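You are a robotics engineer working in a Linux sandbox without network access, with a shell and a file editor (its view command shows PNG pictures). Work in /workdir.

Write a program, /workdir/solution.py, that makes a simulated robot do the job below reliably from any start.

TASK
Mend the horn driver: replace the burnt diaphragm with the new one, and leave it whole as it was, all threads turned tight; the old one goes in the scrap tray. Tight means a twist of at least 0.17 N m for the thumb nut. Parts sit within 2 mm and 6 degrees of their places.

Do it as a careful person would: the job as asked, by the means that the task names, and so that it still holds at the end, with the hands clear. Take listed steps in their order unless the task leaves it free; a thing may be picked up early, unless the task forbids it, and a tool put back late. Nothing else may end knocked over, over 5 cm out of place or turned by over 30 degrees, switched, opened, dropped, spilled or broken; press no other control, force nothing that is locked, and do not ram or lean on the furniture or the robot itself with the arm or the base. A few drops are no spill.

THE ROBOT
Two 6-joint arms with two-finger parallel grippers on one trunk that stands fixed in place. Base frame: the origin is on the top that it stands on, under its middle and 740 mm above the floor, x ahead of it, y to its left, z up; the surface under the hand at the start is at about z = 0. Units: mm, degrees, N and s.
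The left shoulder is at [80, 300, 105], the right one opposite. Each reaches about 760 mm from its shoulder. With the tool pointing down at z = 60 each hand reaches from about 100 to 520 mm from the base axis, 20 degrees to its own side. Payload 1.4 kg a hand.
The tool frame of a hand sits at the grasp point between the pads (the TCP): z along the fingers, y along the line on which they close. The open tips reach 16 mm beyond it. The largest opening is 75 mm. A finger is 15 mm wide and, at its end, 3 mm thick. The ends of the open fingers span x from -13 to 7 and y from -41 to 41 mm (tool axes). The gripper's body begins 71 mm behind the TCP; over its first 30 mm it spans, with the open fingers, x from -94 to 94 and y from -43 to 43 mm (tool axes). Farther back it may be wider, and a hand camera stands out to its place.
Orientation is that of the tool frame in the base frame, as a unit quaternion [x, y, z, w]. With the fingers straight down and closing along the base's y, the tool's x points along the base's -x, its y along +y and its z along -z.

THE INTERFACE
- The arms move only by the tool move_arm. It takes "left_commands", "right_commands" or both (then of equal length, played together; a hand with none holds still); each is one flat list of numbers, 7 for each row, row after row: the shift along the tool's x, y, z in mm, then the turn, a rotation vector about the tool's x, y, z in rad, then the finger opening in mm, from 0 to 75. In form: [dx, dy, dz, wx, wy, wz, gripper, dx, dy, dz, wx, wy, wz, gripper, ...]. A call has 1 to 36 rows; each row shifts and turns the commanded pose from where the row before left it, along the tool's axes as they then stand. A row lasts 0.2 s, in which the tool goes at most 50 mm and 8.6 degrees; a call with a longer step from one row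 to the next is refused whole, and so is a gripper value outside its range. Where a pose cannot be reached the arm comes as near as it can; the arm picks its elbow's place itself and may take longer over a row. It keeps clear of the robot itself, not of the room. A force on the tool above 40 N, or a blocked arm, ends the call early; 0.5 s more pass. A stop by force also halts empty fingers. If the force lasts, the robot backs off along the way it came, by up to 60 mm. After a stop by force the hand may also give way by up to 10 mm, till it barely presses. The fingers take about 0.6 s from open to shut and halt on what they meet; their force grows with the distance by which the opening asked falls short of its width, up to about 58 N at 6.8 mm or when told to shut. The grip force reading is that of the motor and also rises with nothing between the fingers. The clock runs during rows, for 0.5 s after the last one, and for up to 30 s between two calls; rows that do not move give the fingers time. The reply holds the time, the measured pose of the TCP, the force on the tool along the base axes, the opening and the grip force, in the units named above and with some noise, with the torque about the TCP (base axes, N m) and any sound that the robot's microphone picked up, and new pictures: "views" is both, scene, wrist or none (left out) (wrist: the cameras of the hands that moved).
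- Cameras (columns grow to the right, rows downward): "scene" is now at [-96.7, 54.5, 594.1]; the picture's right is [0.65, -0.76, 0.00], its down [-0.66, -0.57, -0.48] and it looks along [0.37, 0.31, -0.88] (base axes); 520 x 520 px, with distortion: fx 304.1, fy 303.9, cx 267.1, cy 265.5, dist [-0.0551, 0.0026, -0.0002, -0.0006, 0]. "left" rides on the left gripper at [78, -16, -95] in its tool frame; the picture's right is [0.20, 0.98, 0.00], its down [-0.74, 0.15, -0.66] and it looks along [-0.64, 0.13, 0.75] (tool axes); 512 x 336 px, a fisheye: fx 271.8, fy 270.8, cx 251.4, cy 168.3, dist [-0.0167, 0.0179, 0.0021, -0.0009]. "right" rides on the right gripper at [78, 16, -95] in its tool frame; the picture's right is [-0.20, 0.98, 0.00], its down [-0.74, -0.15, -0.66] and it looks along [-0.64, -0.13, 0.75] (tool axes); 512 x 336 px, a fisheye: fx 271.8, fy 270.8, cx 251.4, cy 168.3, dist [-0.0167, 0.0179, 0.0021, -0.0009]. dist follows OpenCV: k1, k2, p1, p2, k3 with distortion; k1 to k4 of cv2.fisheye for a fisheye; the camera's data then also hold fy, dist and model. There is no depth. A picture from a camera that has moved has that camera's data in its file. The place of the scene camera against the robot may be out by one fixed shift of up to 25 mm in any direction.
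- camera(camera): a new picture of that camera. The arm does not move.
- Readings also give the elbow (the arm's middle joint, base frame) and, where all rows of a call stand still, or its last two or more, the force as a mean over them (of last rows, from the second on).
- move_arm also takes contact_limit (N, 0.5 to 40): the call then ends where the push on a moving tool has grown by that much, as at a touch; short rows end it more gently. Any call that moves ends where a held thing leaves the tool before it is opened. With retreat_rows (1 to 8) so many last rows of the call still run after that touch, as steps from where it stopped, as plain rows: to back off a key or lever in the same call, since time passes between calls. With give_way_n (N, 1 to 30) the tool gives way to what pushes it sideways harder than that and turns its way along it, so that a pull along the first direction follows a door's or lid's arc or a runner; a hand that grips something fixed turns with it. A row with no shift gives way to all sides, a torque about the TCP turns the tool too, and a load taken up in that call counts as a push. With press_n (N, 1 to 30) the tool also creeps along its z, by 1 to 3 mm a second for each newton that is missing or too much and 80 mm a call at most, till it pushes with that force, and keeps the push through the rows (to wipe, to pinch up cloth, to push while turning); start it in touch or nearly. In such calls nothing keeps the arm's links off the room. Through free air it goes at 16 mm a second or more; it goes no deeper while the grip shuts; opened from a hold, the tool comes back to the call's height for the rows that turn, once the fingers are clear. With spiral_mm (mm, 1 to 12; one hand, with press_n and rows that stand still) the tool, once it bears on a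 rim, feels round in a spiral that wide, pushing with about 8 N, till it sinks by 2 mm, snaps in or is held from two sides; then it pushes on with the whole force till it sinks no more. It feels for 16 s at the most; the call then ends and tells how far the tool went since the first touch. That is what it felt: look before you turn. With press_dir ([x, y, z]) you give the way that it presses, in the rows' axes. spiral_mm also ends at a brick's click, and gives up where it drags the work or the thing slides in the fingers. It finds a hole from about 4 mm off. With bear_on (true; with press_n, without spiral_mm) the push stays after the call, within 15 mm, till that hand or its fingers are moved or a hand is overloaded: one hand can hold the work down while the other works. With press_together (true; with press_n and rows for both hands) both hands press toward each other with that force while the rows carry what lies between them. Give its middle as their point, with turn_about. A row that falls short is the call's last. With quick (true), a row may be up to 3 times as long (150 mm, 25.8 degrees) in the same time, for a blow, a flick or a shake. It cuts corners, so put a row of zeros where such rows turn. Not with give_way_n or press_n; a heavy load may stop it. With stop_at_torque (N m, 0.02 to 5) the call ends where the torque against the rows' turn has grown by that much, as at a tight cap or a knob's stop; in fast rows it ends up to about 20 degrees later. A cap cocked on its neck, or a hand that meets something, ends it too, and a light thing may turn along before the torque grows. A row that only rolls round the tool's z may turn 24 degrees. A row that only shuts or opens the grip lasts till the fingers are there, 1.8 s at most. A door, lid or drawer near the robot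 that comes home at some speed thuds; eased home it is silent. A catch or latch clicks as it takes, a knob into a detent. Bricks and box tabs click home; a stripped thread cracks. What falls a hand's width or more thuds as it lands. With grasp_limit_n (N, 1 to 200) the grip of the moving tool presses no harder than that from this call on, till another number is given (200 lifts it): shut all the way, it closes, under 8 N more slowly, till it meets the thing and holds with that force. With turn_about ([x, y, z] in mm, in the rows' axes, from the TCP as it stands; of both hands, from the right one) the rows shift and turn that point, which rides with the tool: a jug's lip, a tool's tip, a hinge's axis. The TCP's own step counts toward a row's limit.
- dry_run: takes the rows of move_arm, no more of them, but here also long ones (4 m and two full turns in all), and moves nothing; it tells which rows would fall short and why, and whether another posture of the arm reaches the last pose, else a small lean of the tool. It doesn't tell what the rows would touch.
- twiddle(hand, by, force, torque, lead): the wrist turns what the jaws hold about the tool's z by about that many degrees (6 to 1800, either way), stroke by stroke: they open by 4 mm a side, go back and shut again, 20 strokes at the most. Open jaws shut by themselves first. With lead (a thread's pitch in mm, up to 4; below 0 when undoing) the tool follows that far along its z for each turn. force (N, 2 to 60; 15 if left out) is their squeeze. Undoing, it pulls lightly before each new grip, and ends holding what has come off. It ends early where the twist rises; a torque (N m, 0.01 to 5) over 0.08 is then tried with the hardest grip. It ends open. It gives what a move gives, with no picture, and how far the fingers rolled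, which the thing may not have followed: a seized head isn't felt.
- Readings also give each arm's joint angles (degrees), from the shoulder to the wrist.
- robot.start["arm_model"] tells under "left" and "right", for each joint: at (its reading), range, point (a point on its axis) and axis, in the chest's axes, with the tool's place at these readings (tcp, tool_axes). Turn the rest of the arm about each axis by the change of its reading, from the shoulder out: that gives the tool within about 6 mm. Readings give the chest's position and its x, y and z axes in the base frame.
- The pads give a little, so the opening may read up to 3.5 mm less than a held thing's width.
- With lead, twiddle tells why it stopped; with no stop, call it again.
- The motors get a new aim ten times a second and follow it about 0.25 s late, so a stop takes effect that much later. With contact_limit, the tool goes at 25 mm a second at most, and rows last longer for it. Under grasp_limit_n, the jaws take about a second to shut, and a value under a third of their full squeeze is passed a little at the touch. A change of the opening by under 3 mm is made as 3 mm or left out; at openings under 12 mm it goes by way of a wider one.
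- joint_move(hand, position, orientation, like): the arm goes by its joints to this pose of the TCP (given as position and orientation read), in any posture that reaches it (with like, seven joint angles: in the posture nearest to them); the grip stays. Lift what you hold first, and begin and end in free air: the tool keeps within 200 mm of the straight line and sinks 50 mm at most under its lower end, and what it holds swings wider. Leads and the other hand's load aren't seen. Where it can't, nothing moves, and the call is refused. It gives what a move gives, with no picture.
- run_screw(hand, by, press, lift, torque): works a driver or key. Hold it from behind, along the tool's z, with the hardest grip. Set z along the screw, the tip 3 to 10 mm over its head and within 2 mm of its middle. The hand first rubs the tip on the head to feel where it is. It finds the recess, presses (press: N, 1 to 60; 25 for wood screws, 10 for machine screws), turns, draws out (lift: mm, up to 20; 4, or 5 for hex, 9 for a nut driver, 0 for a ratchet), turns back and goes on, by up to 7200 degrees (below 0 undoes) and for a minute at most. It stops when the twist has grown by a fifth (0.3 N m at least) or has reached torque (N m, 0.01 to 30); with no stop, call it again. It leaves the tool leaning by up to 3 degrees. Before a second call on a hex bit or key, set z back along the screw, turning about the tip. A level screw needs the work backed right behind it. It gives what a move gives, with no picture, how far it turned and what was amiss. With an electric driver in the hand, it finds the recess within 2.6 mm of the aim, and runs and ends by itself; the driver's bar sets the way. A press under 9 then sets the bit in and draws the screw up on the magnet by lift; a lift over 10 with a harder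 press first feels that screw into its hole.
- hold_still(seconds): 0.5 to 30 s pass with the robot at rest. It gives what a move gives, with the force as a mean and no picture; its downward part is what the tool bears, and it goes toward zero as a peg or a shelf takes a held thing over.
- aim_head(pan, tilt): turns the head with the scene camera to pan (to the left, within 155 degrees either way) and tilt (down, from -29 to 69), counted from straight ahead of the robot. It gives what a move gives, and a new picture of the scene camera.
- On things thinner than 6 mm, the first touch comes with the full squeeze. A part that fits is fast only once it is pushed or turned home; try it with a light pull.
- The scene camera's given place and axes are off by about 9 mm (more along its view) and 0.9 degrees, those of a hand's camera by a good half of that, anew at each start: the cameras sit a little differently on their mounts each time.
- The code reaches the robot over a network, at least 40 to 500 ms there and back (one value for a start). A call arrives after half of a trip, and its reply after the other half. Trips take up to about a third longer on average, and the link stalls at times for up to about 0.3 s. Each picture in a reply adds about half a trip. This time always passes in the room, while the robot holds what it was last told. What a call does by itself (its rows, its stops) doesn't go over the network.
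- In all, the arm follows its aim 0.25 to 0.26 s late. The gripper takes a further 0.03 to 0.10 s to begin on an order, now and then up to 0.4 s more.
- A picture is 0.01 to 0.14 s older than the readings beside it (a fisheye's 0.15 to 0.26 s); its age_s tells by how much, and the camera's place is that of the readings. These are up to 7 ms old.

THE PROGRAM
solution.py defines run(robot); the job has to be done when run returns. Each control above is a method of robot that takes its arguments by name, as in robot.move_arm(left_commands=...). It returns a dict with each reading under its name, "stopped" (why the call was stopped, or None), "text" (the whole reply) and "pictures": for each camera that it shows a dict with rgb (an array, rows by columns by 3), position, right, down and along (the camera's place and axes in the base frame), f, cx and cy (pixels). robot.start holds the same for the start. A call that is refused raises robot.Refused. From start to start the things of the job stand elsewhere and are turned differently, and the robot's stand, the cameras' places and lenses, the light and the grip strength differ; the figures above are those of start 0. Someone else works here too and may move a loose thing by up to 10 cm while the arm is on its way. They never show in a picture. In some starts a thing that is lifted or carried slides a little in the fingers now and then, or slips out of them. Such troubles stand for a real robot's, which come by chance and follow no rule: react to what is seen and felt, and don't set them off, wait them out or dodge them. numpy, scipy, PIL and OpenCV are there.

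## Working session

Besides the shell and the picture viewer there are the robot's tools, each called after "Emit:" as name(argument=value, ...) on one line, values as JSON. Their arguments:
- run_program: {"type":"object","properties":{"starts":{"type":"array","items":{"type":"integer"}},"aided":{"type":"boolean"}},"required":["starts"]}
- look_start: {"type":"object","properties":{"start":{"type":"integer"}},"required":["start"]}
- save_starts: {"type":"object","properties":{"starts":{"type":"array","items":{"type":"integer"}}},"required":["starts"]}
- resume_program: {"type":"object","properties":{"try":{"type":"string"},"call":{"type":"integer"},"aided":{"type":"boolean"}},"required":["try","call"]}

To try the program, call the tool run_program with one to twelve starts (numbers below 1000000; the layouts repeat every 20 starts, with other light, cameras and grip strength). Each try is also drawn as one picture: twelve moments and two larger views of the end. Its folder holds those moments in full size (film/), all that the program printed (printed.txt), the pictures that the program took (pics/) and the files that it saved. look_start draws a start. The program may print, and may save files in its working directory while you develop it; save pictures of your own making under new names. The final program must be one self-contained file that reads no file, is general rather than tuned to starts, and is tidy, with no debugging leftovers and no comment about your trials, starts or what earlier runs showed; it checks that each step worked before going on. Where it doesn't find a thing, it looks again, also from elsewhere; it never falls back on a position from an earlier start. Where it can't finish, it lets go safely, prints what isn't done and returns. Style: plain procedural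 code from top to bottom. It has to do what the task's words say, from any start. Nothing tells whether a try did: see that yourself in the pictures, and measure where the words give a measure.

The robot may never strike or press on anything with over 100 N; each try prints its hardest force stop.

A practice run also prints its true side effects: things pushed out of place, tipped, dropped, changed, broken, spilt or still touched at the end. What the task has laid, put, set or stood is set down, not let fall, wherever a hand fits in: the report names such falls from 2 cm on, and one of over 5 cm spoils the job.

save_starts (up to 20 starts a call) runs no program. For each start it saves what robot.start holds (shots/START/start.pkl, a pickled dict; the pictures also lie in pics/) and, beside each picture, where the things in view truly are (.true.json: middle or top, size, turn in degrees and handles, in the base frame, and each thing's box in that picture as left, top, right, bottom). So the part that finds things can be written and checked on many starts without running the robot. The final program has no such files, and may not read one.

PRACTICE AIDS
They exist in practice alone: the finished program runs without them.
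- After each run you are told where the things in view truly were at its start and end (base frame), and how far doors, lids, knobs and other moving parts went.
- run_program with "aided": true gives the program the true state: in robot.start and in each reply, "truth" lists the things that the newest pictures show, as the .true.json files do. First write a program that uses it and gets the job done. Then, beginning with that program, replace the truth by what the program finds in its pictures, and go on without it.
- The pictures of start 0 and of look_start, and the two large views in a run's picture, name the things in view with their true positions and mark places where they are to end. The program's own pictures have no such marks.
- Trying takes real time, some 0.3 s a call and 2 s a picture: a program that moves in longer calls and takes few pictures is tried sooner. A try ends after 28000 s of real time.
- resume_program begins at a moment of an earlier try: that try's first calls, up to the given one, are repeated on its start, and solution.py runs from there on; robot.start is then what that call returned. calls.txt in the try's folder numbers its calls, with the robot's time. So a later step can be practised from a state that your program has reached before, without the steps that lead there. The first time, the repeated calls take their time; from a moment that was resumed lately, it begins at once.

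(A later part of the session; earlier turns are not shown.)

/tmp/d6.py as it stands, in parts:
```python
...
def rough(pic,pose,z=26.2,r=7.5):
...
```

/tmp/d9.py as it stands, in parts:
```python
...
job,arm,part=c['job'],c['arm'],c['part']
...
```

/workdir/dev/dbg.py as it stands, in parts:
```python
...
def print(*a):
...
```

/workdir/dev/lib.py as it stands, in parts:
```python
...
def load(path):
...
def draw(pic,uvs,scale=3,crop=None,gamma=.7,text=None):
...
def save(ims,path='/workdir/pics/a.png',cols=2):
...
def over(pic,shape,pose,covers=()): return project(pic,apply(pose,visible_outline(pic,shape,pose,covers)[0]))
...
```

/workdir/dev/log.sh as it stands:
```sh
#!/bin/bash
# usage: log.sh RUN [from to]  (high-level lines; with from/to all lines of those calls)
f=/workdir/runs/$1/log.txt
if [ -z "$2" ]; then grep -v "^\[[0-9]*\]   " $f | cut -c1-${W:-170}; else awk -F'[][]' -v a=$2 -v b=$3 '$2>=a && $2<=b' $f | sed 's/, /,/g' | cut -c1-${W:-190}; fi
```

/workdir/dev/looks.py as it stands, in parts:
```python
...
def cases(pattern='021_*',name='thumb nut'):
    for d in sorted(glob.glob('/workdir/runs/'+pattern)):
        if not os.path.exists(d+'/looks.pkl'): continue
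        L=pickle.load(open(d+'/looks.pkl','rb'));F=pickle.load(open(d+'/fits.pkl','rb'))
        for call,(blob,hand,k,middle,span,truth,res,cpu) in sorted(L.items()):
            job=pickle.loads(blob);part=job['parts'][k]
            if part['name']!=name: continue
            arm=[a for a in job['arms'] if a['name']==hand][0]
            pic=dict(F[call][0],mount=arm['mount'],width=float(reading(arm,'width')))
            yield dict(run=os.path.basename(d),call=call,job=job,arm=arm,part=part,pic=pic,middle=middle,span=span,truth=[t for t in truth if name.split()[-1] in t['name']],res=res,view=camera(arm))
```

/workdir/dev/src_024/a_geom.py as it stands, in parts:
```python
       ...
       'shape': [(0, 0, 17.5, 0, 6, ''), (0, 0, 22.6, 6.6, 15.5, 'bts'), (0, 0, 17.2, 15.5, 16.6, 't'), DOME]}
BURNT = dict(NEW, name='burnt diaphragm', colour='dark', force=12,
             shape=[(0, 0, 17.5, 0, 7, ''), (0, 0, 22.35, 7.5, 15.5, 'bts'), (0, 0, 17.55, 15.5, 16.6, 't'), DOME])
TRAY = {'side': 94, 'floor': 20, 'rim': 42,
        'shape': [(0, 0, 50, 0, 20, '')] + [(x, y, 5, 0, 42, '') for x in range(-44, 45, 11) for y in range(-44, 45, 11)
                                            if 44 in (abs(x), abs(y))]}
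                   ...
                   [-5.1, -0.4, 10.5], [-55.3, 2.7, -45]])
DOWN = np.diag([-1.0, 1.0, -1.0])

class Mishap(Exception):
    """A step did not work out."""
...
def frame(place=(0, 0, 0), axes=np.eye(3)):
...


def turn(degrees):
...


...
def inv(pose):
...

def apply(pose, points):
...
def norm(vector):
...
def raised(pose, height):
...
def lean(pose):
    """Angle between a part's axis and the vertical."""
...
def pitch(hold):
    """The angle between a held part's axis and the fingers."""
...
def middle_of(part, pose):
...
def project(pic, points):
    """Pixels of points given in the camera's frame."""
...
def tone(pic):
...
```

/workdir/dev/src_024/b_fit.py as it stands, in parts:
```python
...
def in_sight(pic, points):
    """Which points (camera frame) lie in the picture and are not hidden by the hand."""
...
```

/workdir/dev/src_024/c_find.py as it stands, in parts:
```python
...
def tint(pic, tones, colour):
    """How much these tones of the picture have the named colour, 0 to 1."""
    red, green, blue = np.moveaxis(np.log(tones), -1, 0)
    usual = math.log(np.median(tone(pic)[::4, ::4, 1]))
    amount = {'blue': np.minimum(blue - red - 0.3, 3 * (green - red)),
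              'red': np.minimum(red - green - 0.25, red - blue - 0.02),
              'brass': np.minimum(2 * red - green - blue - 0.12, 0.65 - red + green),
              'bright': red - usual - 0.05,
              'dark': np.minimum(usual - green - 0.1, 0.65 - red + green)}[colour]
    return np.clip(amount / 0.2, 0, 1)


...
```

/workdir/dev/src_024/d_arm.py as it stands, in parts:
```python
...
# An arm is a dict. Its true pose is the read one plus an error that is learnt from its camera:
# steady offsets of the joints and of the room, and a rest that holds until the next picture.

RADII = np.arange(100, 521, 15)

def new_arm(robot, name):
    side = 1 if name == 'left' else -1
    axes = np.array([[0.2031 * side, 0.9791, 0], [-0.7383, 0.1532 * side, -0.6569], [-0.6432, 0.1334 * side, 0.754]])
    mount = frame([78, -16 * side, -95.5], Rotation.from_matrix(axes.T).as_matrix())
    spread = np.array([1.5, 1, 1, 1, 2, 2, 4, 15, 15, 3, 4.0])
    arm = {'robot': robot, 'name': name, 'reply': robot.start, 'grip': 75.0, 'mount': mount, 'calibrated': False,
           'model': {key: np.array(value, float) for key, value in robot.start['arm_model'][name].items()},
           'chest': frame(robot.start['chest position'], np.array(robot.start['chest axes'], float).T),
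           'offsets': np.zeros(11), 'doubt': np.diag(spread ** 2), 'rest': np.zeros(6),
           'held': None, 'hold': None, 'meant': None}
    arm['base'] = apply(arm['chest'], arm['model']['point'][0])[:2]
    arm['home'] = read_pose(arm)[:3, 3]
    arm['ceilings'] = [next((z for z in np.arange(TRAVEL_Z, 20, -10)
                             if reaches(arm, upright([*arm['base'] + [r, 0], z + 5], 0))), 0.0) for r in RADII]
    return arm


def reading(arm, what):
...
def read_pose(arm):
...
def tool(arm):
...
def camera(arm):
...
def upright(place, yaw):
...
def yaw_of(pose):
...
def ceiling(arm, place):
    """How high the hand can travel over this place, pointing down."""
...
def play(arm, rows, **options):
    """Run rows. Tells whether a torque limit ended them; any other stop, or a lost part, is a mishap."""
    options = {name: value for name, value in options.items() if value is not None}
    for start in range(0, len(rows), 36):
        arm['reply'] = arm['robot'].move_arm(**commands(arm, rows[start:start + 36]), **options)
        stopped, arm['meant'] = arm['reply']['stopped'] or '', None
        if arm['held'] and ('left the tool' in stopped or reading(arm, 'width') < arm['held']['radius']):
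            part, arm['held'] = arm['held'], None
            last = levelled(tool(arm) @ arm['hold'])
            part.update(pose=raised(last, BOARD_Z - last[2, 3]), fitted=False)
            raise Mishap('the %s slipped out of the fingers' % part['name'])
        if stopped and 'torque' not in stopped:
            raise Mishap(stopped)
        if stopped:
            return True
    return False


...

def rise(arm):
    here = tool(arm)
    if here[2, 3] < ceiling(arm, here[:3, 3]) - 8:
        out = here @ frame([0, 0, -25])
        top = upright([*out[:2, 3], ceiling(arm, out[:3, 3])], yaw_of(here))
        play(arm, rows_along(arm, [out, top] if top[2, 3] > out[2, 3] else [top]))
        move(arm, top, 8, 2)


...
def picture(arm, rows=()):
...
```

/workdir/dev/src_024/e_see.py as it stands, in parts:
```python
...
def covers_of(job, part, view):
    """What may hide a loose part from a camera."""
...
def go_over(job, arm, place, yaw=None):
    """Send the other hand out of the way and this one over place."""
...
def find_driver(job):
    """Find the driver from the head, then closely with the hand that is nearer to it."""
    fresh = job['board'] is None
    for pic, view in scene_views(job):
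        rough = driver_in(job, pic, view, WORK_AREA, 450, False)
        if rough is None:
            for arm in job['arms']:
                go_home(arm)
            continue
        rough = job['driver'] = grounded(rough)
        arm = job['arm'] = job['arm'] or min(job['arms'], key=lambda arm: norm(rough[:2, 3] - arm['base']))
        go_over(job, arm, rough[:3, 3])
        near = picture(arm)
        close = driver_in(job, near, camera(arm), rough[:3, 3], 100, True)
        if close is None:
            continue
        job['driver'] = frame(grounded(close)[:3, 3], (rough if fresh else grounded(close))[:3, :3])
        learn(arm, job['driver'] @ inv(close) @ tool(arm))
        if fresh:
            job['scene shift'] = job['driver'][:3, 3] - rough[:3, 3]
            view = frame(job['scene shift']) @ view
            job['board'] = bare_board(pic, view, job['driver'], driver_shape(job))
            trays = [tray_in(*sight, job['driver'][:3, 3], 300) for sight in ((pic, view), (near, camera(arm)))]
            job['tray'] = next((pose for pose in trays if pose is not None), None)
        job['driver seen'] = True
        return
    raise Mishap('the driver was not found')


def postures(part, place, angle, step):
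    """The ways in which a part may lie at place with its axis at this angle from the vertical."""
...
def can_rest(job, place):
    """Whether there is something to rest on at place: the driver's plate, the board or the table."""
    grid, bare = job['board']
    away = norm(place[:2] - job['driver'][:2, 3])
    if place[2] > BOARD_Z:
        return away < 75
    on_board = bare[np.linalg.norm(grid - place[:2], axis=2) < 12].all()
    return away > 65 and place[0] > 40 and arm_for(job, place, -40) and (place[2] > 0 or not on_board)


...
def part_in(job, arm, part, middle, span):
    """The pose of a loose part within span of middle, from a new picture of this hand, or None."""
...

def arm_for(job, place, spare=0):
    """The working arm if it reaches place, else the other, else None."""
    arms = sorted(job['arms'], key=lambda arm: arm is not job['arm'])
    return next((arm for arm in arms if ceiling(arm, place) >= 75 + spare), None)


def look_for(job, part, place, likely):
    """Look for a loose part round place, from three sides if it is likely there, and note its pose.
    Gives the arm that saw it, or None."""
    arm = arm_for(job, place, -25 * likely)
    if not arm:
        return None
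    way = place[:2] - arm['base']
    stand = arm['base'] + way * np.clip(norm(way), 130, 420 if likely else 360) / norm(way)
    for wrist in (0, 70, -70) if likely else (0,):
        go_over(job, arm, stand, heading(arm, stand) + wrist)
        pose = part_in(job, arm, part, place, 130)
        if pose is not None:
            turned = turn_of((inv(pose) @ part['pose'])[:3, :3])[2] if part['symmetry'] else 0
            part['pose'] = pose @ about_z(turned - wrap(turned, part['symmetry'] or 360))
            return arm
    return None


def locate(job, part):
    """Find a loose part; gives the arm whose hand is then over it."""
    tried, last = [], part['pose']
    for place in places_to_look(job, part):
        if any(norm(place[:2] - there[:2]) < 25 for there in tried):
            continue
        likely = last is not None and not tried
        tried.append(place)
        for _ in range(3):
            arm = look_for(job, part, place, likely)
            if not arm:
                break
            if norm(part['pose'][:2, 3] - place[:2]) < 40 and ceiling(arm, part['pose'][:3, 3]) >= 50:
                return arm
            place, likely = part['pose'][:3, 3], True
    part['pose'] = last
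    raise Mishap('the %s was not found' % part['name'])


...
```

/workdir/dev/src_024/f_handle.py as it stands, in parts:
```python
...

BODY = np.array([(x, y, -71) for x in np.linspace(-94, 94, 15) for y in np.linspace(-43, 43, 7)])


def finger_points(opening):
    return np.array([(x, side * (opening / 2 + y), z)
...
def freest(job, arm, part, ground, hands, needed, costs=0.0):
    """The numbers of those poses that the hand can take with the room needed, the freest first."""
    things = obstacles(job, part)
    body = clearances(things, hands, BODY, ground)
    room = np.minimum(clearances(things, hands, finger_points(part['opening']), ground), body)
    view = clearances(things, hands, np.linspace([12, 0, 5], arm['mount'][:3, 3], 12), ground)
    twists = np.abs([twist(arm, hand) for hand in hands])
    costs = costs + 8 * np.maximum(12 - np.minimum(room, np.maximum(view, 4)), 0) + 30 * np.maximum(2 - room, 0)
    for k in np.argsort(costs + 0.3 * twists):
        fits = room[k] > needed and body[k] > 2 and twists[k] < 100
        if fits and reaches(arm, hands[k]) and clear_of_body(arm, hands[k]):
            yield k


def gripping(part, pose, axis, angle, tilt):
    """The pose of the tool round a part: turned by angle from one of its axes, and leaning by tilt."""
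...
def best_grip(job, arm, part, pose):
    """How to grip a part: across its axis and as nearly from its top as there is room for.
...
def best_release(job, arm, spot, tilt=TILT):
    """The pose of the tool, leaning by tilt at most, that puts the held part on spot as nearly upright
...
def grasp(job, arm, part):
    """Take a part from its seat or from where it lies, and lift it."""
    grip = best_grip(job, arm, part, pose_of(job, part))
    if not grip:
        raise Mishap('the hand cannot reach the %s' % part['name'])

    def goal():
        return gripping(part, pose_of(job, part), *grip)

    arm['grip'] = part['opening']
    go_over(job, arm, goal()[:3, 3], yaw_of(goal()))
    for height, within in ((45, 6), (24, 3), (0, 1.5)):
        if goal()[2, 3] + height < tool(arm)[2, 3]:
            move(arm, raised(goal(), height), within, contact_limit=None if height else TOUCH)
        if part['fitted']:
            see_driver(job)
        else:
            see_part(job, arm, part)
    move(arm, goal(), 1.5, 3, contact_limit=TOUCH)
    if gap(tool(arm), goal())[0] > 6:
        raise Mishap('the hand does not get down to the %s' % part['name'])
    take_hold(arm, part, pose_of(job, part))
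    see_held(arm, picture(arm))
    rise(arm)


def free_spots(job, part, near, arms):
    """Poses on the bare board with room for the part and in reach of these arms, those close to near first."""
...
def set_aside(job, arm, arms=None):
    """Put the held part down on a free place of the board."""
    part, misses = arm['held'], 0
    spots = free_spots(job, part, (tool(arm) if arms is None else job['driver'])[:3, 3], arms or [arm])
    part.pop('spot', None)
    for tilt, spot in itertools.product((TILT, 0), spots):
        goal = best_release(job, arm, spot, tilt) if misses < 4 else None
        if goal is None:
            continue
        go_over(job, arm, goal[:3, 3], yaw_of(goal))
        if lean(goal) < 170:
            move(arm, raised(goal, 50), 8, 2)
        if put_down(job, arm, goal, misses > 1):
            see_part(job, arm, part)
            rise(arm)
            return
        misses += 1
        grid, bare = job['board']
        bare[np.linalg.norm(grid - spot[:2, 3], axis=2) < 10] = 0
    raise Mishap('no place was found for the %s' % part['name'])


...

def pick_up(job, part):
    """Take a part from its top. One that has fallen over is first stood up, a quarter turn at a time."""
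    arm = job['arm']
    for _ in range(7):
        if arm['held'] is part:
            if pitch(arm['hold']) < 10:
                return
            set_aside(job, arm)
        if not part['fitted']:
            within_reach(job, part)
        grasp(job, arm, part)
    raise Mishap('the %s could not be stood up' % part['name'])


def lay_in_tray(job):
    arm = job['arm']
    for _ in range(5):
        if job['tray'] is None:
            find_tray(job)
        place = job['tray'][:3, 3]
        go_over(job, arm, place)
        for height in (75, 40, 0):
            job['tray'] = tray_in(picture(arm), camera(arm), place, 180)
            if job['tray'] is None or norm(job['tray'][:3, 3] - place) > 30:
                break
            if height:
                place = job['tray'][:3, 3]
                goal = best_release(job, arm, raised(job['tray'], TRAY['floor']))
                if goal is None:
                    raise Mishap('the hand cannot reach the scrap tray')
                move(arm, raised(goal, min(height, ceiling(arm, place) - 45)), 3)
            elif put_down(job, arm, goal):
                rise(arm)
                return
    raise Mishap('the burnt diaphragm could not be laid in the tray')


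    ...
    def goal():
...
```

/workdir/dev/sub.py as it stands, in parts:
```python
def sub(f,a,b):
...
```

```bash
cd /workdir; cat > /tmp/h2.py <<'E'
exec(open('/workdir/dev/looks.py').read())
for run in ('024_start1025','024_start1027'):
  n=0
  for c in cases(run):
    if c['call']<(162 if run[-1]=='5' else 48): continue
    n+=1
    if n==1: print(list(zip(RADII,c['arm']['ceilings'])))
    if n>19: break
    view=c['view'];P=np.array([478,188,12.] if run[-1]=='5' else [129,319,13.])
    p=apply(inv(view),P)
    print(c['call'],c['arm']['name'],np.round(c['middle']),np.round(tool(c['arm'])[:3,3]),bool(in_sight(c['pic'],p[None])[0]),np.round(project(c['pic'],p)),None if c['res'] is None else np.round(c['res'][:3,3]))
E
python3 /tmp/h2.py; python3 dev/rec.py 024_start1025 160 215
```

```text
[(np.int64(100), np.float64(135.0)), (np.int64(115), np.float64(135.0)), (np.int64(130), np.float64(135.0)), (np.int64(145), np.float64(135.0)), (np.int64(160), np.float64(135.0)), (np.int64(175), np.float64(135.0)), (np.int64(190), np.float64(135.0)), (np.int64(205), np.float64(135.0)), (np.int64(220), np.float64(135.0)), (np.int64(235), np.float64(135.0)), (np.int64(250), np.float64(135.0)), (np.int64(265), np.float64(135.0)), (np.int64(280), np.float64(135.0)), (np.int64(295), np.float64(135.0)), (np.int64(310), np.float64(135.0)), (np.int64(325), np.float64(135.0)), (np.int64(340), np.float64(135.0)), (np.int64(355), np.float64(135.0)), (np.int64(370), np.float64(125.0)), (np.int64(385), np.float64(115.0)), (np.int64(400), np.float64(95.0)), (np.int64(415), np.float64(85.0)), (np.int64(430), np.float64(65.0)), (np.int64(445), np.float64(45.0)), (np.int64(460), 0.0), (np.int64(475), 0.0), (np.int64(490), 0.0), (np.int64(505), 0.0), (np.int64(520), 0.0)]
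166 left [368. 258.  16.] [371. 259. 136.] False [179. 162.] None
168 left [368. 258.  16.] [368. 255. 133.] True [107.  50.] [491. 189.  14.]
171 left [449. 187.  16.] [405. 201. 135.] True [243. 137.] [493. 187.  10.]
173 left [362. 388.  16.] [365. 388. 133.] True [ 38. 100.] None
175 left [387. 347.  16.] [385. 350. 138.] True [ 78. 107.] [485. 192.  20.]
177 left [485. 192.  20.] [466. 196.  80.] True [242. 112.] [491. 188.  14.]
182 left [201. 166.  16.] [206. 164. 133.] False [363. 226.] None
185 left [174. 295.  16.] [192. 295. 136.] False [156. 239.] None
187 left [468. 258.  16.] [414. 267. 130.] True [165. 128.] [494. 187.  11.]
189 left [418. 344.  16.] [415. 340. 132.] True [85. 95.] [490. 194.  18.]
191 left [318. 344.  16.] [322. 343. 133.] True [ 80. 157.] [481. 196.  23.]
193 left [481. 196.  23.] [470. 202.  82.] True [232. 105.] [493. 187.  14.]
195 left [268. 258.  16.] [268. 256. 135.] True [201. 225.] None
197 left [318. 171.  16.] [316. 176. 135.] False [294. 192.] None
199 left [418. 171.  16.] [398. 176. 132.] True [275. 144.] [494. 191.  11.]
201 left [436. 467.  16.] [389. 445. 131.] False [-6. 32.] None
203 left [300. 467.  16.] [304. 468. 133.] False [-31.  41.] None
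205 left [190. 387.  16.] [192. 391. 137.] False [  1. 132.] None
207 left [190. 129.  16.] [183. 132. 134.] True [416. 209.] None
[(np.int64(100), np.float64(135.0)), (np.int64(115), np.float64(135.0)), (np.int64(130), np.float64(135.0)), (np.int64(145), np.float64(135.0)), (np.int64(160), np.float64(135.0)), (np.int64(175), np.float64(135.0)), (np.int64(190), np.float64(135.0)), (np.int64(205), np.float64(135.0)), (np.int64(220), np.float64(135.0)), (np.int64(235), np.float64(135.0)), (np.int64(250), np.float64(135.0)), (np.int64(265), np.float64(135.0)), (np.int64(280), np.float64(135.0)), (np.int64(295), np.float64(135.0)), (np.int64(310), np.float64(135.0)), (np.int64(325), np.float64(135.0)), (np.int64(340), np.float64(135.0)), (np.int64(355), np.float64(135.0)), (np.int64(370), np.float64(125.0)), (np.int64(385), np.float64(115.0)), (np.int64(400), np.float64(95.0)), (np.int64(415), np.float64(85.0)), (np.int64(430), np.float64(65.0)), (np.int64(445), np.float64(45.0)), (np.int64(460), 0.0), (np.int64(475), 0.0), (np.int64(490), 0.0), (np.int64(505), 0.0), (np.int64(520), 0.0)]
52 left [250. 317.  16.] [250. 319. 136.] False [304. -69.] None
54 left [250. 317.  16.] [254. 319. 136.] True [395.  66.] None
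56 left [250. 317.  16.] [252. 316. 136.] False [131. -13.] None
59 left [355. 275.  16.] [351. 273. 135.] False [ 346. -179.] None
65 left [173. 115.  16.] [175. 114. 135.] False [ 399. -125.] None
67 left [350. 317.  16.] [350. 316. 136.] False [ 336. -179.] None
69 left [300. 403.  16.] [300. 403. 132.] False [ 294. -152.] None
71 left [200. 403.  16.] [202. 405. 135.] False [251. -70.] None
73 left [200. 230.  16.] [194. 231. 134.] False [343. -26.] None
75 left [300. 230.  16.] [300. 229. 139.] False [ 356. -134.] None
77 left [470. 317.  16.] [422. 313. 133.] False [ 357. -245.] None
79 left [428. 446.  16.] [394. 431. 131.] False [ 325. -246.] None
81 left [318. 526.  16.] [318. 527. 130.] False [ 290. -245.] None
83 left [182. 526.  16.] [181. 526. 135.] False [ 241. -184.] None
85 left [ 72. 446.  16.] [ 72. 450. 134.] False [195. -97.] None
89 left [ 72. 187.  16.] [ 72. 394.  98.] False [172. -21.] None
93 left [318. 107.  16.] [ 74. 394.  99.] False [173. -20.] None
96 left [428. 187.  16.] [404. 194. 128.] False [ 399. -236.] None
98 left [250. 317.  16.] [256. 314. 134.] False [309. -73.] None
162 T['nut 478,188,12 t90 y77'] | 162 ** the nut slipped out of the fingers | 166 in nut>None | 168 in nut>[491,188,14]/91 | 171 in nut>[493,187,10]/90 | 173 in nut>None | 175 in nut>[484,192,19]/91 | 177 in nut>[491,188,14]/90 | 182 in nut>None. | 187 in nut>[494,187,10]/90 | 189 in nut>[489,193,18]/90 | 191 in nut>[480,195,23]/90 | 193 in nut>[493,187,14]/91 | 195 in nut>None. | 199 in nut>[493,191,10]/90 | 201 in nut>None... | 209 in nut>[466,177,38]/92 | 211 in nut>[492,191,14]/91 | 211 ** the nut was not found | 213 in nut>None | 215 in nut>[491,188,13]/91
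```

```bash
cd /workdir; cat > /tmp/h3.py <<'E'
exec(open('/workdir/dev/lib.py').read())
for run,calls in (('024_start1021',(339,)),('024_start1023',(552,))):
    P=pickle.load(open(f'/workdir/runs/{run}/parts.pkl','rb'))
    for c in calls:
        job=pickle.loads(P[c][0]);arm=job['arms'][0];angles=reading(arm,'joint angles')
        model,link=arm['model'],arm['chest'];T=read_pose(arm)
        print(run,c,np.round(T[:3,3]),np.round(T[:3,2],2),angles)
        for point,axis,change in zip(model['point'],model['axis'],angles-model['at']):
            p=apply(link,point);print('  ',np.round(p),np.round(apply(inv(T),p)),np.round(T[:3,:3].T@link[:3,:3]@axis,2))
            axes=turn(axis*change);link=link@frame(point-axes@point,axes)
        print('  body max x',apply(T,BODY)[:,0].max(), 'board far',job['board'][0][job['board'][1]>0][:,0].max())
print(arm['model']['range'])
E
python3 /tmp/h3.py; grep -h "leant" runs/0*/log.txt | grep -c . ; grep -l "leant" runs/0*/log.txt; grep -h "leaflet" runs/024_start1023/log.txt | head -3
```

```text
024_start1021 339 [427. 178.  82.] [-0.22 -0.63 -0.74] [-1.9 40.6  0.  76.6 80.7 51.5 63.5]
   [ 60. 300.  64.] [-14. 387.  17.] [-0.67 -0.01  0.74]
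   [ 80. 301. 105.] [  8. 369. -18.] [-0.7   0.35 -0.62]
   [ 80. 301. 105.] [  8. 369. -18.] [0. 0. 0.]
   [252. 306. 306.] [  99.  210. -209.] [-0.7   0.35 -0.62]
   [497. 315. 247.] [  -3.  -21. -225.] [-0.7   0.35 -0.62]
   [512. 315. 165.] [ -61.  -36. -167.] [-0.45 -0.9  -0.  ]
   [466. 292. 150.] [ -44.   -0. -131.] [-0.  0. -1.]
  body max x 505.20609768905985 board far 458.45175296355313
024_start1023 552 [400. 144.  93.] [-0.34 -0.59 -0.73] [ 4.1 41.4  0.  74.  87.2 52.  57.5]
   [ 60. 300.  64.] [ -3. 372.  45.] [-0.68 -0.02  0.73]
   [ 80. 299. 105.] [ 19. 355.  10.] [-0.66  0.42 -0.62]
   [ 80. 299. 105.] [ 19. 355.  10.] [0. 0. 0.]
   [254. 286. 303.] [ 102.  200. -187.] [-0.66  0.42 -0.62]
   [501. 268. 252.] [  -6.  -25. -224.] [-0.66  0.42 -0.62]
   [509. 268. 169.] [ -66.  -33. -166.] [-0.54 -0.84  0.  ]
   [460. 250. 158.] [ -45.    0. -131.] [-0. -0. -1.]
  body max x 494.0548174985238 board far 441.67550200326724
[[-148.  173.]
 [ -88.  118.]
 [   0.    0.]
 [   2.  175.]
 [ -88.   88.]
 [   2.  178.]
 [-118.  118.]]
53
runs/023_start1002/log.txt
runs/023_start1005/log.txt
runs/024_start1021/log.txt
runs/024_start1023/log.txt
```

```bash
cd /workdir; cat dev/sub.py; python3 - <<'E'
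exec(open('/workdir/dev/sub.py').read())
# colour of the burnt diaphragm
sub('c_find.py',"""    usual = math.log(np.median(tone(pic)[::4, ::4, 1]))
""","""    usual = np.log(np.median(tone(pic)[::4, ::4], (0, 1)))
    warmth = red - blue - usual[0] + usual[2]
""")
sub('c_find.py',"""              'bright': red - usual - 0.05,
              'dark': np.minimum(usual - green - 0.1, 0.65 - red + green)}[colour]""",
"""              'bright': red - usual[1] - 0.05,
              'brown': np.min([usual[1] - green - 0.3, 2 * warmth - 0.16, 0.65 - red + green], 0)}[colour]""")
sub('a_geom.py',"colour='dark'","colour='brown'")
# fence
sub('d_arm.py',"""'held': None, 'hold': None, 'meant': None}""","""'held': None, 'hold': None, 'meant': None, 'fence': None}""")
sub('d_arm.py',"""        if stopped and 'torque' not in stopped:
""","""        if 'leant on' in arm['reply']['text']:
            arm['fence'] = min(arm['fence'], apply(tool(arm), WRIST)[0]) - 10
            raise Mishap('the arm touched something')
        if stopped and 'torque' not in stopped:
""")
sub('d_arm.py',"""'meant': None, 'fence': None}""","""'meant': None, 'fence': math.inf}""")
sub('a_geom.py',"""DOWN = np.diag""","""# The back of the gripper's body and the middle of the wrist, in the tool's frame.
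BODY = np.array([(x, y, -71) for x in np.linspace(-94, 94, 15) for y in np.linspace(-43, 43, 7)])
WRIST = (-44, 0, -167)
DOWN = np.diag""")
sub('a_geom.py',"# The back of the gripper's body","# The front of the gripper's body")
sub('f_handle.py',"""BODY = np.array([(x, y, -71) for x in np.linspace(-94, 94, 15) for y in np.linspace(-43, 43, 7)])


""","")
sub('d_arm.py',"""# steady offsets of the joints and of the room, and a rest that holds until the next picture.
""","""# steady offsets of the joints and of the room, and a rest that holds until the next picture.
# Its wrist stays behind a fence, the x at which the board ends: tall things stand beyond.
""")
sub('d_arm.py',"""def rise(arm):
    here = tool(arm)
    if here[2, 3] < ceiling(arm, here[:3, 3]) - 8:
        out = here @ frame([0, 0, -25])
        top = upright([*out[:2, 3], ceiling(arm, out[:3, 3])], yaw_of(here))
""","""def station(arm, pose):
    \"\"\"The place over which the upright hand stands before it goes down to pose, and after.\"\"\"
    return min((apply(pose, [0, 0, -back]) for back in (25, 100)), key=lambda place: norm(place[:2] - arm['base']))


def rise(arm):
    here = tool(arm)
    place = station(arm, here)
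    if here[2, 3] < ceiling(arm, place) - 8:
        out = here @ frame([0, 0, -25])
        top = upright([*place[:2], ceiling(arm, place)], yaw_of(here))
""")
sub('e_see.py',"""            trays = [tray_in""","""            for each in job['arms']:
                each['fence'] = job['board'][0][job['board'][1] > 0][:, 0].max() + 5
            trays = [tray_in""")
sub('e_see.py',"""    return away > 65 and place[0] > 40 and arm_for(job, place, -40) and (place[2] > 0 or not on_board)""",
"""    inside = 40 < place[0] < job['arm']['fence'] + 60 and arm_for(job, place)
    return away > 65 and inside and (place[2] > 0 or not on_board)""")
sub('e_see.py',"""def arm_for(job, place, spare=0):
    \"\"\"The working arm if it reaches place, else the other, else None.\"\"\"
    arms = sorted(job['arms'], key=lambda arm: arm is not job['arm'])
    return next((arm for arm in arms if ceiling(arm, place) >= 75 + spare), None)
""","""def nearer_arm(job, place):
    return min(job['arms'], key=lambda arm: norm(place[:2] - arm['base']))


def arm_for(job, place, height=75):
    \"\"\"The working arm if it can stand so high over place, else the nearer one; None if place is far from both.\"\"\"
    arm = job['arm'] if ceiling(job['arm'], place) >= height else nearer_arm(job, place)
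    return arm if norm(place[:2] - arm['base']) < 490 else None
""")
sub('e_see.py',"""job['arm'] or min(job['arms'], key=lambda arm: norm(rough[:2, 3] - arm['base']))""","""job['arm'] or nearer_arm(job, rough[:3, 3])""")
sub('e_see.py',"""    arm = arm_for(job, place, -25 * likely)
""","""    arm = arm_for(job, place, 50 if likely else 75)
""")
sub('e_see.py',"""    stand = arm['base'] + way * np.clip(norm(way), 130, 420 if likely else 360) / norm(way)
""","""    stand = arm['base'] + way * np.clip(norm(way), 150, 410 if likely else 360) / norm(way)
    stand[0] = min(stand[0], arm['fence'] - 40)
""")
sub('e_see.py',"""            if norm(part['pose'][:2, 3] - place[:2]) < 40 and ceiling(arm, part['pose'][:3, 3]) >= 50:
""","""            if norm(part['pose'][:2, 3] - place[:2]) < 40 and arm is arm_for(job, part['pose'][:3, 3], 50):
""")
sub('f_handle.py',"""    for k in np.argsort(costs + 0.3 * twists):
        fits = room[k] > needed and body[k] > 2 and twists[k] < 100
""","""    for k in np.argsort(costs + 0.3 * twists):
        forward = max(apply(hands[k], WRIST)[0], apply(hands[k], BODY)[:, 0].max() - 70)
        fits = room[k] > needed and body[k] > 2 and twists[k] < 100 and forward < arm['fence']
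""")
sub('f_handle.py',"""    go_over(job, arm, goal()[:3, 3], yaw_of(goal()))
    for height, within in ((45, 6)""","""    go_over(job, arm, station(arm, goal()), yaw_of(goal()))
    for height, within in ((45, 6)""")
sub('f_handle.py',"""        go_over(job, arm, goal[:3, 3], yaw_of(goal))
        if lean(goal) < 170:""","""        go_over(job, arm, station(arm, goal), yaw_of(goal))
        if lean(goal) < 170:""")
sub('f_handle.py',"""def pick_up(job, part):
    \"\"\"Take a part from its top. One that has fallen over is first stood up, a quarter turn at a time.\"\"\"""",
"""def pick_up(job, part, askew=10):
    \"\"\"Take a part from its top, askew by so many degrees at most. One that has fallen over is first
    stood up, a quarter turn at a time.\"\"\"""")
sub('f_handle.py',"if pitch(arm['hold']) < 10:\n                return","if pitch(arm['hold']) <= askew:\n                return")
sub('f_handle.py',"raised(job['tray'], TRAY['floor']))","raised(job['tray'], TRAY['floor']), 0)")
sub('z_main.py',"""    pick_up(job, part)
    lay_in_tray(job)""","""    pick_up(job, part, 180)
    lay_in_tray(job)""")
E
dev/build.sh clean && python3 dev/lint.py; cat /tmp/d9.py
```

```text
def sub(f,a,b):
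    f='/workdir/src/'+f;s=open(f).read(); assert s.count(a)==1,(f,a,s.count(a)); open(f,'w').write(s.replace(a,b))
unused [] long []
exec(open('/workdir/dev/looks.py').read())
import time
cs=list(cases('023_start1000'));c=[c for c in cs if c['call']==377][0]
job,arm,part=c['job'],c['arm'],c['part']
class R:
    def dry_run(s,**k): return {'text':''}
for a in job['arms']: a['robot']=R()
picture=lambda arm:c['pic']
t=time.time();part['pose']=part_in(job,arm,part,c['middle'],130);print(np.round(part['pose'][:3,3]),lean(part['pose']),time.time()-t)
see_part(job,arm,part);print(best_grip(job,arm,part,part['pose']))
g=gripping(part,part['pose'],2,180,0);arm['held']=part;arm['hold']=inv(g)@part['pose']
for spot in free_spots(job,part,g[:3,3],[arm])[:8]:
    t=time.time();h=best_release(job,arm,spot);print(np.round(spot[:2,3]),None if h is None else (int(lean(h)),int(twist(arm,h))),round(time.time()-t,1))
F=pickle.load(open('/workdir/runs/023_start1011/fits.pkl','rb'))
for k in (183,191,226):
    pic,fits=F[k];a={'held':NUT,'mount':pic['mount'],'hold':pic['mount']@fits[0][1]};h=turned_nut(a,dict(pic));print(k,pitch(a['hold']),None if h is None else (pitch(h),gap(h,a['hold'])))
```

```bash
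cd /workdir; python3 - <<'E'
exec(open('/workdir/dev/sub.py').read())
sub('e_see.py',"""            if norm(part['pose'][:2, 3] - place[:2]) < 40 and arm is arm_for(job, part['pose'][:3, 3], 50):
                return arm
            place, likely = part['pose'][:3, 3], True
""","""            near, place, likely = norm(part['pose'][:2, 3] - place[:2]) < 40, part['pose'][:3, 3], True
            if near and (ceiling(arm, place) >= 50 or arm is nearer_arm(job, place)):
                return arm
""")
s=open('/workdir/dev/looks.py').read()
s=s.replace("            if part['name']!=name: continue\n","""            if part['name']!=name: continue
            for a in job['arms']: a.setdefault('fence',job['board'][0][job['board'][1]>0][:,0].max()+5);a['robot']=type('R',(),{'dry_run':lambda s,**k:{'text':''}})()
            job['burnt']['colour']='brown'
""")
open('/workdir/dev/looks.py','w').write(s)
E
cat > /tmp/h4.py <<'E'
exec(open('/workdir/dev/looks.py').read())
import time
tiles=[];seen=set()
for c in cases('02[134]_*','burnt diaphragm'):
    job,arm,part,pic=c['job'],c['arm'],c['part'],c['pic']
    key=(c['run'],tuple(np.round(c['view'][:3,3]/25)))
    if key in seen: continue
    seen.add(key)
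    picture=lambda arm:pic
    t=time.time();r=part_in(job,arm,part,c['middle'],c['span'])
    T=[(t['centre'],t['tilt']) for t in c['truth'] if 'burnt' in t['name']]
    print(c['run'][-4:],c['call'],'fence',round(arm['fence']),T,None if r is None else (np.round(middle_of(part,r)).tolist(),int(lean(r)),best_grip(job,arm,part,r)),round(time.time()-t,1))
    view=camera(arm)
    tiles.append(draw(pic,[(over(pic,part['shape'],inv(view)@r,covers_of(job,part,view)),(0,255,0))] if r is not None else [],.8,text='%s %d'%(c['run'][-4:],c['call'])))
save(tiles,cols=3)
E
python3 /tmp/h4.py
```

```text
1000 399 fence 445 [([278.0, 355.0, 79.0], 0)] ([277.0, 357.0, 79.0], 0, (0, np.float64(15.0), 0)) 0.7
1000 401 fence 445 [([278.0, 355.0, 79.0], 0)] ([278.0, 358.0, 79.0], 1, (0, np.float64(15.0), 0)) 0.4
rt48 273 fence 459 [([285.0, 105.0, 73.0], 0)] ([280.0, 95.0, 74.0], 0, (0, np.float64(315.0), 0)) 0.6
rt49 420 fence 469 [([284.0, 305.0, 73.0], 0)] ([286.0, 307.0, 73.0], 0, (0, np.float64(0.0), 0)) 0.4
1023 262 fence 447 [([287.0, 108.0, 77.0], 16)] None 2.7
1023 264 fence 447 [([287.0, 108.0, 77.0], 16)] ([282.0, 108.0, 77.0], 16, (0, np.float64(-116.13860415682225), 16.099818336913092)) 3.2
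1023 267 fence 447 [([287.0, 108.0, 77.0], 16)] ([282.0, 108.0, 77.0], 15, (0, np.float64(-115.77870796130333), 15.815992763875952)) 3.3
1024 338 fence 458 [([257.0, 396.0, 36.0], 129)] ([254.0, 404.0, 32.0], 157, (0, np.float64(182.56088644183987), -42.0)) 3.3
1024 340 fence 458 [([257.0, 396.0, 36.0], 129)] None 0.7
1024 343 fence 458 [([257.0, 396.0, 36.0], 129)] None 0.7
1026 374 fence 444 [([277.0, 195.0, 35.0], 138)] ([275.0, 198.0, 28.0], 142, (2, np.float64(180.0), -20)) 2.7
1026 376 fence 444 [([277.0, 195.0, 35.0], 138)] None 0.8
```

View /workdir/pics/a.png

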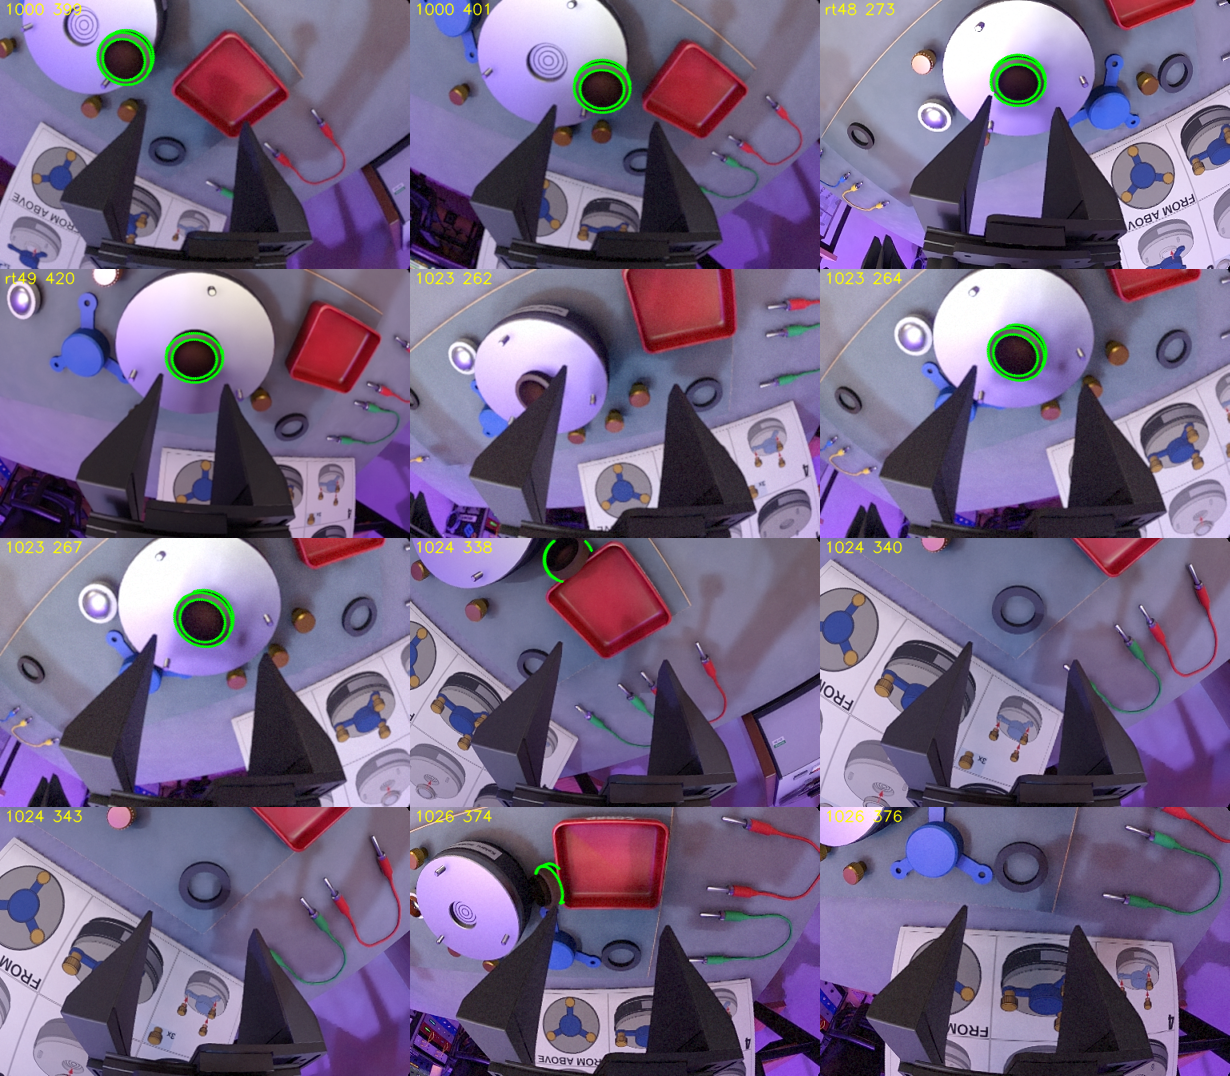

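```bash
cd /workdir; W=175 dev/log.sh 023_start48 266 270 | grep -v "fit n"; W=175 dev/log.sh 023_start49 413 417 | grep -v "fit n";  W=175 dev/log.sh 024_start1020 192 195 | grep -v "fit n"
```

```text
[266]   . move l 1 [0.3,1.5,-0.7] 0 g60 conta=9.0 t 424.8 [279.9,97.6,86.4] F [0.7,1.1,0.6] M [0.0,-0.02,0.02] w 60.2 0.0 j [66.5,-0.3]  
[267]   . move l 2 [0.0,0.0,0.0] 0 g0 grasp=12 t 426.9 [280.4,98.6,85.6] F [-0.1,1.0,0.3] M [-0.02,0.0,-0.03] w 44.1 9.8 j [66.5,-0.4]  
[267] <take_hold burnt diaphragm [279.8,95.1,62.0]/0 -> None [-0.33,0.0,22.66] pitch 0.4 tcp [279.76,95.3,84.67]
[268]   . move l 1 [0.0,0.0,0.0] 0 g0 views=wrist t 427.7 [280.4,98.6,85.6] F [-1.7,0.6,0.3] M [-0.02,-0.07,0.0] w 44.1 9.7 j [66.5,-0.4]  
[268] hold [0.5,0.1,21.9]/179
[269]   . move l 4 [-1.4,-1.2,-50.4] 0 g0  t 429.3 [279.0,100.0,130.6] F [-1.0,0.7,-1.2] M [-0.02,-0.02,0.0] w 42.2 0.1 j [77.5,-0.4]  
[269] !! DIP 42.2 0.1 t 429.3
[269]   truth ['burnt di 285,105,73 t0 y-106']
[270]   . move l 7 [95.9,131.7,-11.4] -33 g0  t 430.3 [280.0,103.4,136.1] F [0.9,-0.3,-0.8] M [-0.01,-0.01,0.03] w 27.2 0.1 j [77.4,-0.3] stopped in row 1 (left hand): the hel
[270] !! stopped in row 1 (left hand): the held thing left the tool; the commanded pose is now the measured one stopped in row 1 (left hand): the held thing left the tool; the
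[270] !! DIP 27.2 0.1 t 430.3
[270] PRINT Trying again: the burnt diaphragm slipped out of the fingers
[413]   . move l 1 [0.0,0.0,0.0] 0 g60 views=wrist t 655.4 [284.3,307.1,87.6] F [-0.2,-0.9,1.0] M [0.01,0.04,0.02] w 60.3 0.1 j [65.4,1.8]  
[414]   . move l 2 [0.0,0.0,0.0] 0 g0 grasp=12 t 658.0 [284.0,306.8,87.0] F [0.0,-0.6,1.8] M [0.02,-0.01,-0.01] w 44.2 9.6 j [65.2,1.8]  
[414]   truth ['burnt di 285,306,73 t0 y-90']
[414] <take_hold burnt diaphragm [286.7,307.3,62.0]/0 -> None [-0.43,0.03,23.37] pitch 0.16 tcp [286.25,307.79,85.37]
[415]   . move l 1 [0.0,0.0,0.0] 0 g0 views=wrist t 658.9 [284.0,306.8,87.0] F [-0.5,0.7,2.0] M [0.05,0.0,0.0] w 44.2 9.3 j [65.2,1.8]  
[416]   . move l 2 [-1.3,0.4,-49.6] 0 g0  t 660.4 [282.1,305.8,128.4] F [-0.1,-0.2,-1.0] M [0.01,-0.03,0.01] w 42.3 0.0 j [75.8,2.1]  
[416] !! DIP 42.3 0.0 t 660.4
[416]   truth ['burnt di 284,305,73 t0 y-106']
[417]   . move l 1 [-1.7,1.0,-8.2] 0 g0  t 661.6 [282.4,305.5,132.3] F [-1.5,-0.5,-1.8] M [-0.03,-0.03,0.01] w 21.9 0.1 j [76.2,2.1] stopped in row 1 (left hand): the held thi
[417] !! stopped in row 1 (left hand): the held thing left the tool; the commanded pose is now the measured one stopped in row 1 (left hand): the held thing left the tool; the
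[417] !! DIP 21.9 0.1 t 661.6
[417] PRINT Trying again: the burnt diaphragm slipped out of the fingers
[192]   . move l 2 [0.0,0.0,0.0] 0 g0 grasp=50 t 317.2 [386.0,351.7,38.3] F [1.5,0.6,-0.9] M [-0.05,-0.01,-0.01] w 25.5 44.9 j [86.1,5.2]  
[192]   truth ['thumb nu 389,351,28 t91 y19']
[192] <take_hold thumb nut [389.0,334.3,31.1]/91 -> None [0.63,-13.0,7.09] pitch 90.91 tcp [386.0,352.88,37.46]
[193]   . move l 1 [0.0,0.0,0.0] 0 g0 views=wrist t 318.1 [386.0,351.7,38.4] F [0.9,0.0,0.1] M [0.01,0.02,0.01] w 25.5 45.6 j [86.1,5.2]  
[193] hold [-1.5,-13.0,5.0]/90
[194]   . move l 4 [17.3,0.7,-96.5] 0 g0  t 319.3 [386.9,352.2,42.5] F [-0.2,-0.3,-1.3] M [-0.03,-0.03,0.03] w 25.5 45.5 j [86.8,5.2]  left hand out of reach,approached as far
[194]   truth ['thumb nu 390,352,32 t91 y19']
[195]   . move l 4 [12.8,0.6,-92.3] 0 g0  t 321.1 [393.2,357.2,124.4] F [0.3,-0.3,1.1] M [0.01,0.0,0.01] w 1.0 0.0 j [85.3,6.2] stopped in row 4 (left hand): the held thing le
[195] !! stopped in row 4 (left hand): the held thing left the tool; the commanded pose is now the measured one stopped in row 4 (left hand): the held thing left the tool; the
[195]   truth ['thumb nu 397,355,28 t90 y20']
[195] PRINT Trying again: the thumb nut slipped out of the fingers
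```

```bash
cd /workdir; grep -h "^\[194\]   \." runs/024_start1020/log.txt | cut -c130-700; python3 dev/rec.py 024_start1020 170 215; grep -h "out of reach" runs/024_*/log.txt | sed 's/.*out of reach/OOR/' | cut -c1-140 | sed 's/[0-9.]\+/N/g' | sort | uniq -c | sort -rn | head -8
```

```text
j [86.8, 5.2]  left hand out of reach, approached as far as the arm can: row 1 (row 1: joint 4 at its end (1 is at the shoulder); short by 17.0 mm and 0.0 degrees)
172 in nut>[394,333,30]/91 | 172 grasp nut [394,333,30]/91 grip [2,270,20] | 186 T['nut 388,346,28 t90 y27'] | 192 hold p90 | 195 T['nut 397,355,28 t90 y20'] | 195 ** the nut slipped out of the fingers | 199 in nut>[401,343,29]/89 | 199 grasp nut [401,343,29]/89 grip [2,180,-42] | 208 hold p47
     63 OOR, approached as far as the arm can: row N (row N: the arm would meet the robot's body; short by N mm and N degrees)
     40 OOR, approached as far as the arm can: row N (row N: joint N at its end (N is at the shoulder); short by N mm and N degrees)
     24 OOR, approached as far as the arm can: row N (row N: joint N at its end (N is at the shoulder); short by N mm and N degrees) | stops so 
      9 OOR, approached as far as the arm can: row N (row N: joint N at its end (N is at the shoulder); short by N mm and N degrees) | the left 
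      4 OOR, approached as far as the arm can: row N (row N: joint N at its end (N is at the shoulder); short by N mm and N degrees) | stops so
      1 OOR, approached as far as the arm can: row N (row N: joint N at its end (N is at the shoulder); short by N mm and N degrees) | stops s
```

```bash
cd /workdir; cat > /tmp/h5.py <<'E'
exec(open('/workdir/dev/looks.py').read())
import time
def show(job,arm,part,pose):
    g=best_grip(job,arm,part,pose)
    if not g: return None
    h=gripping(part,pose,*g);return (int(g[1]),int(g[2]),'p%d'%pitch(inv(h)@pose),'wx%d'%apply(h,WRIST)[0],np.round(station(arm,h)[:2]).tolist())
c=[c for c in cases('024_start1025') if c['call']==171][0]
job,arm,part=c['job'],c['arm'],c['part'];print('fence',arm['fence'])
for P in ([491,188,0],[470,300,0],[430,400,16],[400,450,16]):
    print(P,[show(job,arm,part,pose) for pose in postures(part,np.array(P,float),90,60)],'up',show(job,arm,part,postures(part,np.array(P,float),0,60)[0]))
c=[c for c in cases('024_start1023') if c['call']==548][0]
job,arm,part=c['job'],c['arm'],c['part'];print('fence',arm['fence'],show(job,arm,part,c['res']))
part['pose']=c['res']
for name,g in (('across',gripping(part,part['pose'],2,180,0)),('ends',gripping(part,part['pose'],2,90,0)),('47',gripping(part,part['pose'],2,180,-42)),('132',gripping(part,part['pose'],2,0,-42))):
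    arm['held']=part;arm['hold']=inv(g)@part['pose'];out=[]
    for spot in free_spots(job,part,g[:3,3],[arm])[:8]:
        h=best_release(job,arm,spot);out.append((np.round(spot[:2,3]).astype(int).tolist(),None if h is None else (int(lean(h)),int(apply(h,WRIST)[0]))))
    print(name,int(pitch(arm['hold'])),out)
E
time python3 /tmp/h5.py
```

```text
fence 454.87042605477205
[491, 188, 0] [(0, -42, 'p132', 'wx406', [419.0, 188.0]), None, None, (180, -42, 'p48', 'wx406', [419.0, 188.0]), None, None] up (345, -42, 'p41', 'wx409', [422.0, 207.0])
[470, 300, 0] [None, (0, -42, 'p132', 'wx427', [434.0, 238.0]), None, None, (180, -42, 'p48', 'wx427', [434.0, 238.0]), None] up (45, -42, 'p41', 'wx410', [419.0, 249.0])
[430, 400, 16] [(90, 0, 'p89', 'wx430', [430.0, 400.0]), (0, 0, 'p89', 'wx452', [430.0, 400.0]), (180, -42, 'p48', 'wx387', [394.0, 462.0]), (270, 0, 'p89', 'wx430', [430.0, 400.0]), (180, 0, 'p89', 'wx452', [430.0, 400.0]), (0, 0, 'p89', 'wx452', [430.0, 400.0])] up (60, 0, 'p0', 'wx452', [430.0, 400.0])
[400, 450, 16] [(0, 0, 'p89', 'wx444', [400.0, 450.0]), (0, 0, 'p89', 'wx422', [400.0, 450.0]), (180, -42, 'p48', 'wx357', [389.0, 469.0]), (180, 0, 'p89', 'wx444', [400.0, 450.0]), (180, 0, 'p89', 'wx422', [400.0, 450.0]), (180, -42, 'p48', 'wx442', [411.0, 431.0])] up (30, 0, 'p0', 'wx438', [400.0, 450.0])
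fence 446.67550200326724 (180, -42, 'p46', 'wx428', [397.0, 157.0])
across 88 [([385, 139], (178, 384)), ([388, 163], (178, 387)), ([388, 115], (178, 387)), ([394, 187], (178, 393)), ([391, 91], None), ([409, 142], (178, 418)), ([382, 67], (178, 362)), ([364, 160], None)]
ends 88 [([385, 139], None), ([388, 163], None), ([388, 115], None), ([394, 187], None), ([391, 91], None), ([409, 142], None), ([382, 67], None), ([364, 160], None)]
47 46 [([388, 142], (138, 426)), ([385, 166], (138, 423)), ([391, 118], None), ([397, 187], (138, 435)), ([388, 94], None), ([409, 154], None), ([382, 70], None), ([406, 76], (138, 330))]
132 130 [([385, 136], None), ([382, 160], None), ([388, 112], None), ([394, 181], None), ([406, 148], None), ([391, 88], None), ([382, 64], (139, 342)), ([409, 124], None)]
real	0m5.543s
user	0m5.307s
sys	0m0.303s
```

```bash
cd /workdir; cat > /tmp/h6.py <<'E'
exec(open('/workdir/dev/looks.py').read())
import time
for run,call in (('024_start1023',548),('024_start1020',199),('024_start1021',335)):
  c=[c for c in cases(run) if c['call']==call][0]
  job,arm,part=c['job'],c['arm'],c['part'];part['pose']=c['res'];F=arm['fence']
  for name,g in (('across',gripping(part,part['pose'],2,180,0)),('ends',gripping(part,part['pose'],2,90,0)),('ends2',gripping(part,part['pose'],2,270,0)),('47',gripping(part,part['pose'],2,180,-42)),('132',gripping(part,part['pose'],2,0,-42))):
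    arm['held']=part;arm['hold']=inv(g)@part['pose'];res=[]
    for fence in (F,999):
        arm['fence']=fence;res.append(''.join('.' if best_release(job,arm,spot) is None else 'x' for spot in free_spots(job,part,g[:3,3],[arm])))
    print(run[-4:],name,int(pitch(arm['hold'])),res)
E
time python3 /tmp/h6.py
```

```text
1023 across 88 ['xxxx.xx..x.....xxxxxxxxxxxx.xx', 'xxxx.xx..x..x..xxxxxxxxxxxx.xx']
1023 ends 88 ['.............xxxx.xxxxxxxxx.xx', '.............xxxx.xxxxxxxxx.xx']
1023 ends2 88 ['xxxx..x...x.................x.', 'xxxxxxx..xx.x...............x.']
1023 47 46 ['xx.x...x.xxxxxxxxxxxxxxxxxxxxx', 'xxxxxxxxxxxxxxxxxxxxxxxxxxxxxx']
1023 132 130 ['......x...........x........x.', '......x...........x........x.']
1020 across 89 ['.x.xx..xxxxxxxxxxxxxxxxxxxxxxx', '.x.xx..xxxxxxxxxxxxxxxxxxxxxxx']
1020 ends 89 ['.xxxx..xxxxxxxxxxxxxxxxxxxxxxx', '.x.xx..xxxxxxxxxxxxxxxxxxxxxxx']
1020 ends2 89 ['.............x.....x.x..xxxxxx', '.........xx..x.xx..xxx..xxxxxx']
1020 47 47 ['xxxxxxxxxxxxxxxxxxxxxxxxxxxxxx', 'xxxxxxxxxxxxxxxxxxxxxxxxxxxxxx']
1020 132 131 ['...x.x..xxxxxxx.xxxxxx.xxxx.xx', '...x.x..xxxxxxxxxxxxxx.xxxxxxx']
1021 across 88 ['xx..xxxx', 'xx..xxxx']
1021 ends 88 ['....xxxx', '....xxxx']
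1021 ends2 88 ['.x......', 'xx......']
1021 47 46 ['.x..xxxx', 'xx..xxxx']
1021 132 130 ['........', '........']
real	1m15.290s
user	1m14.485s
sys	0m0.352s
```

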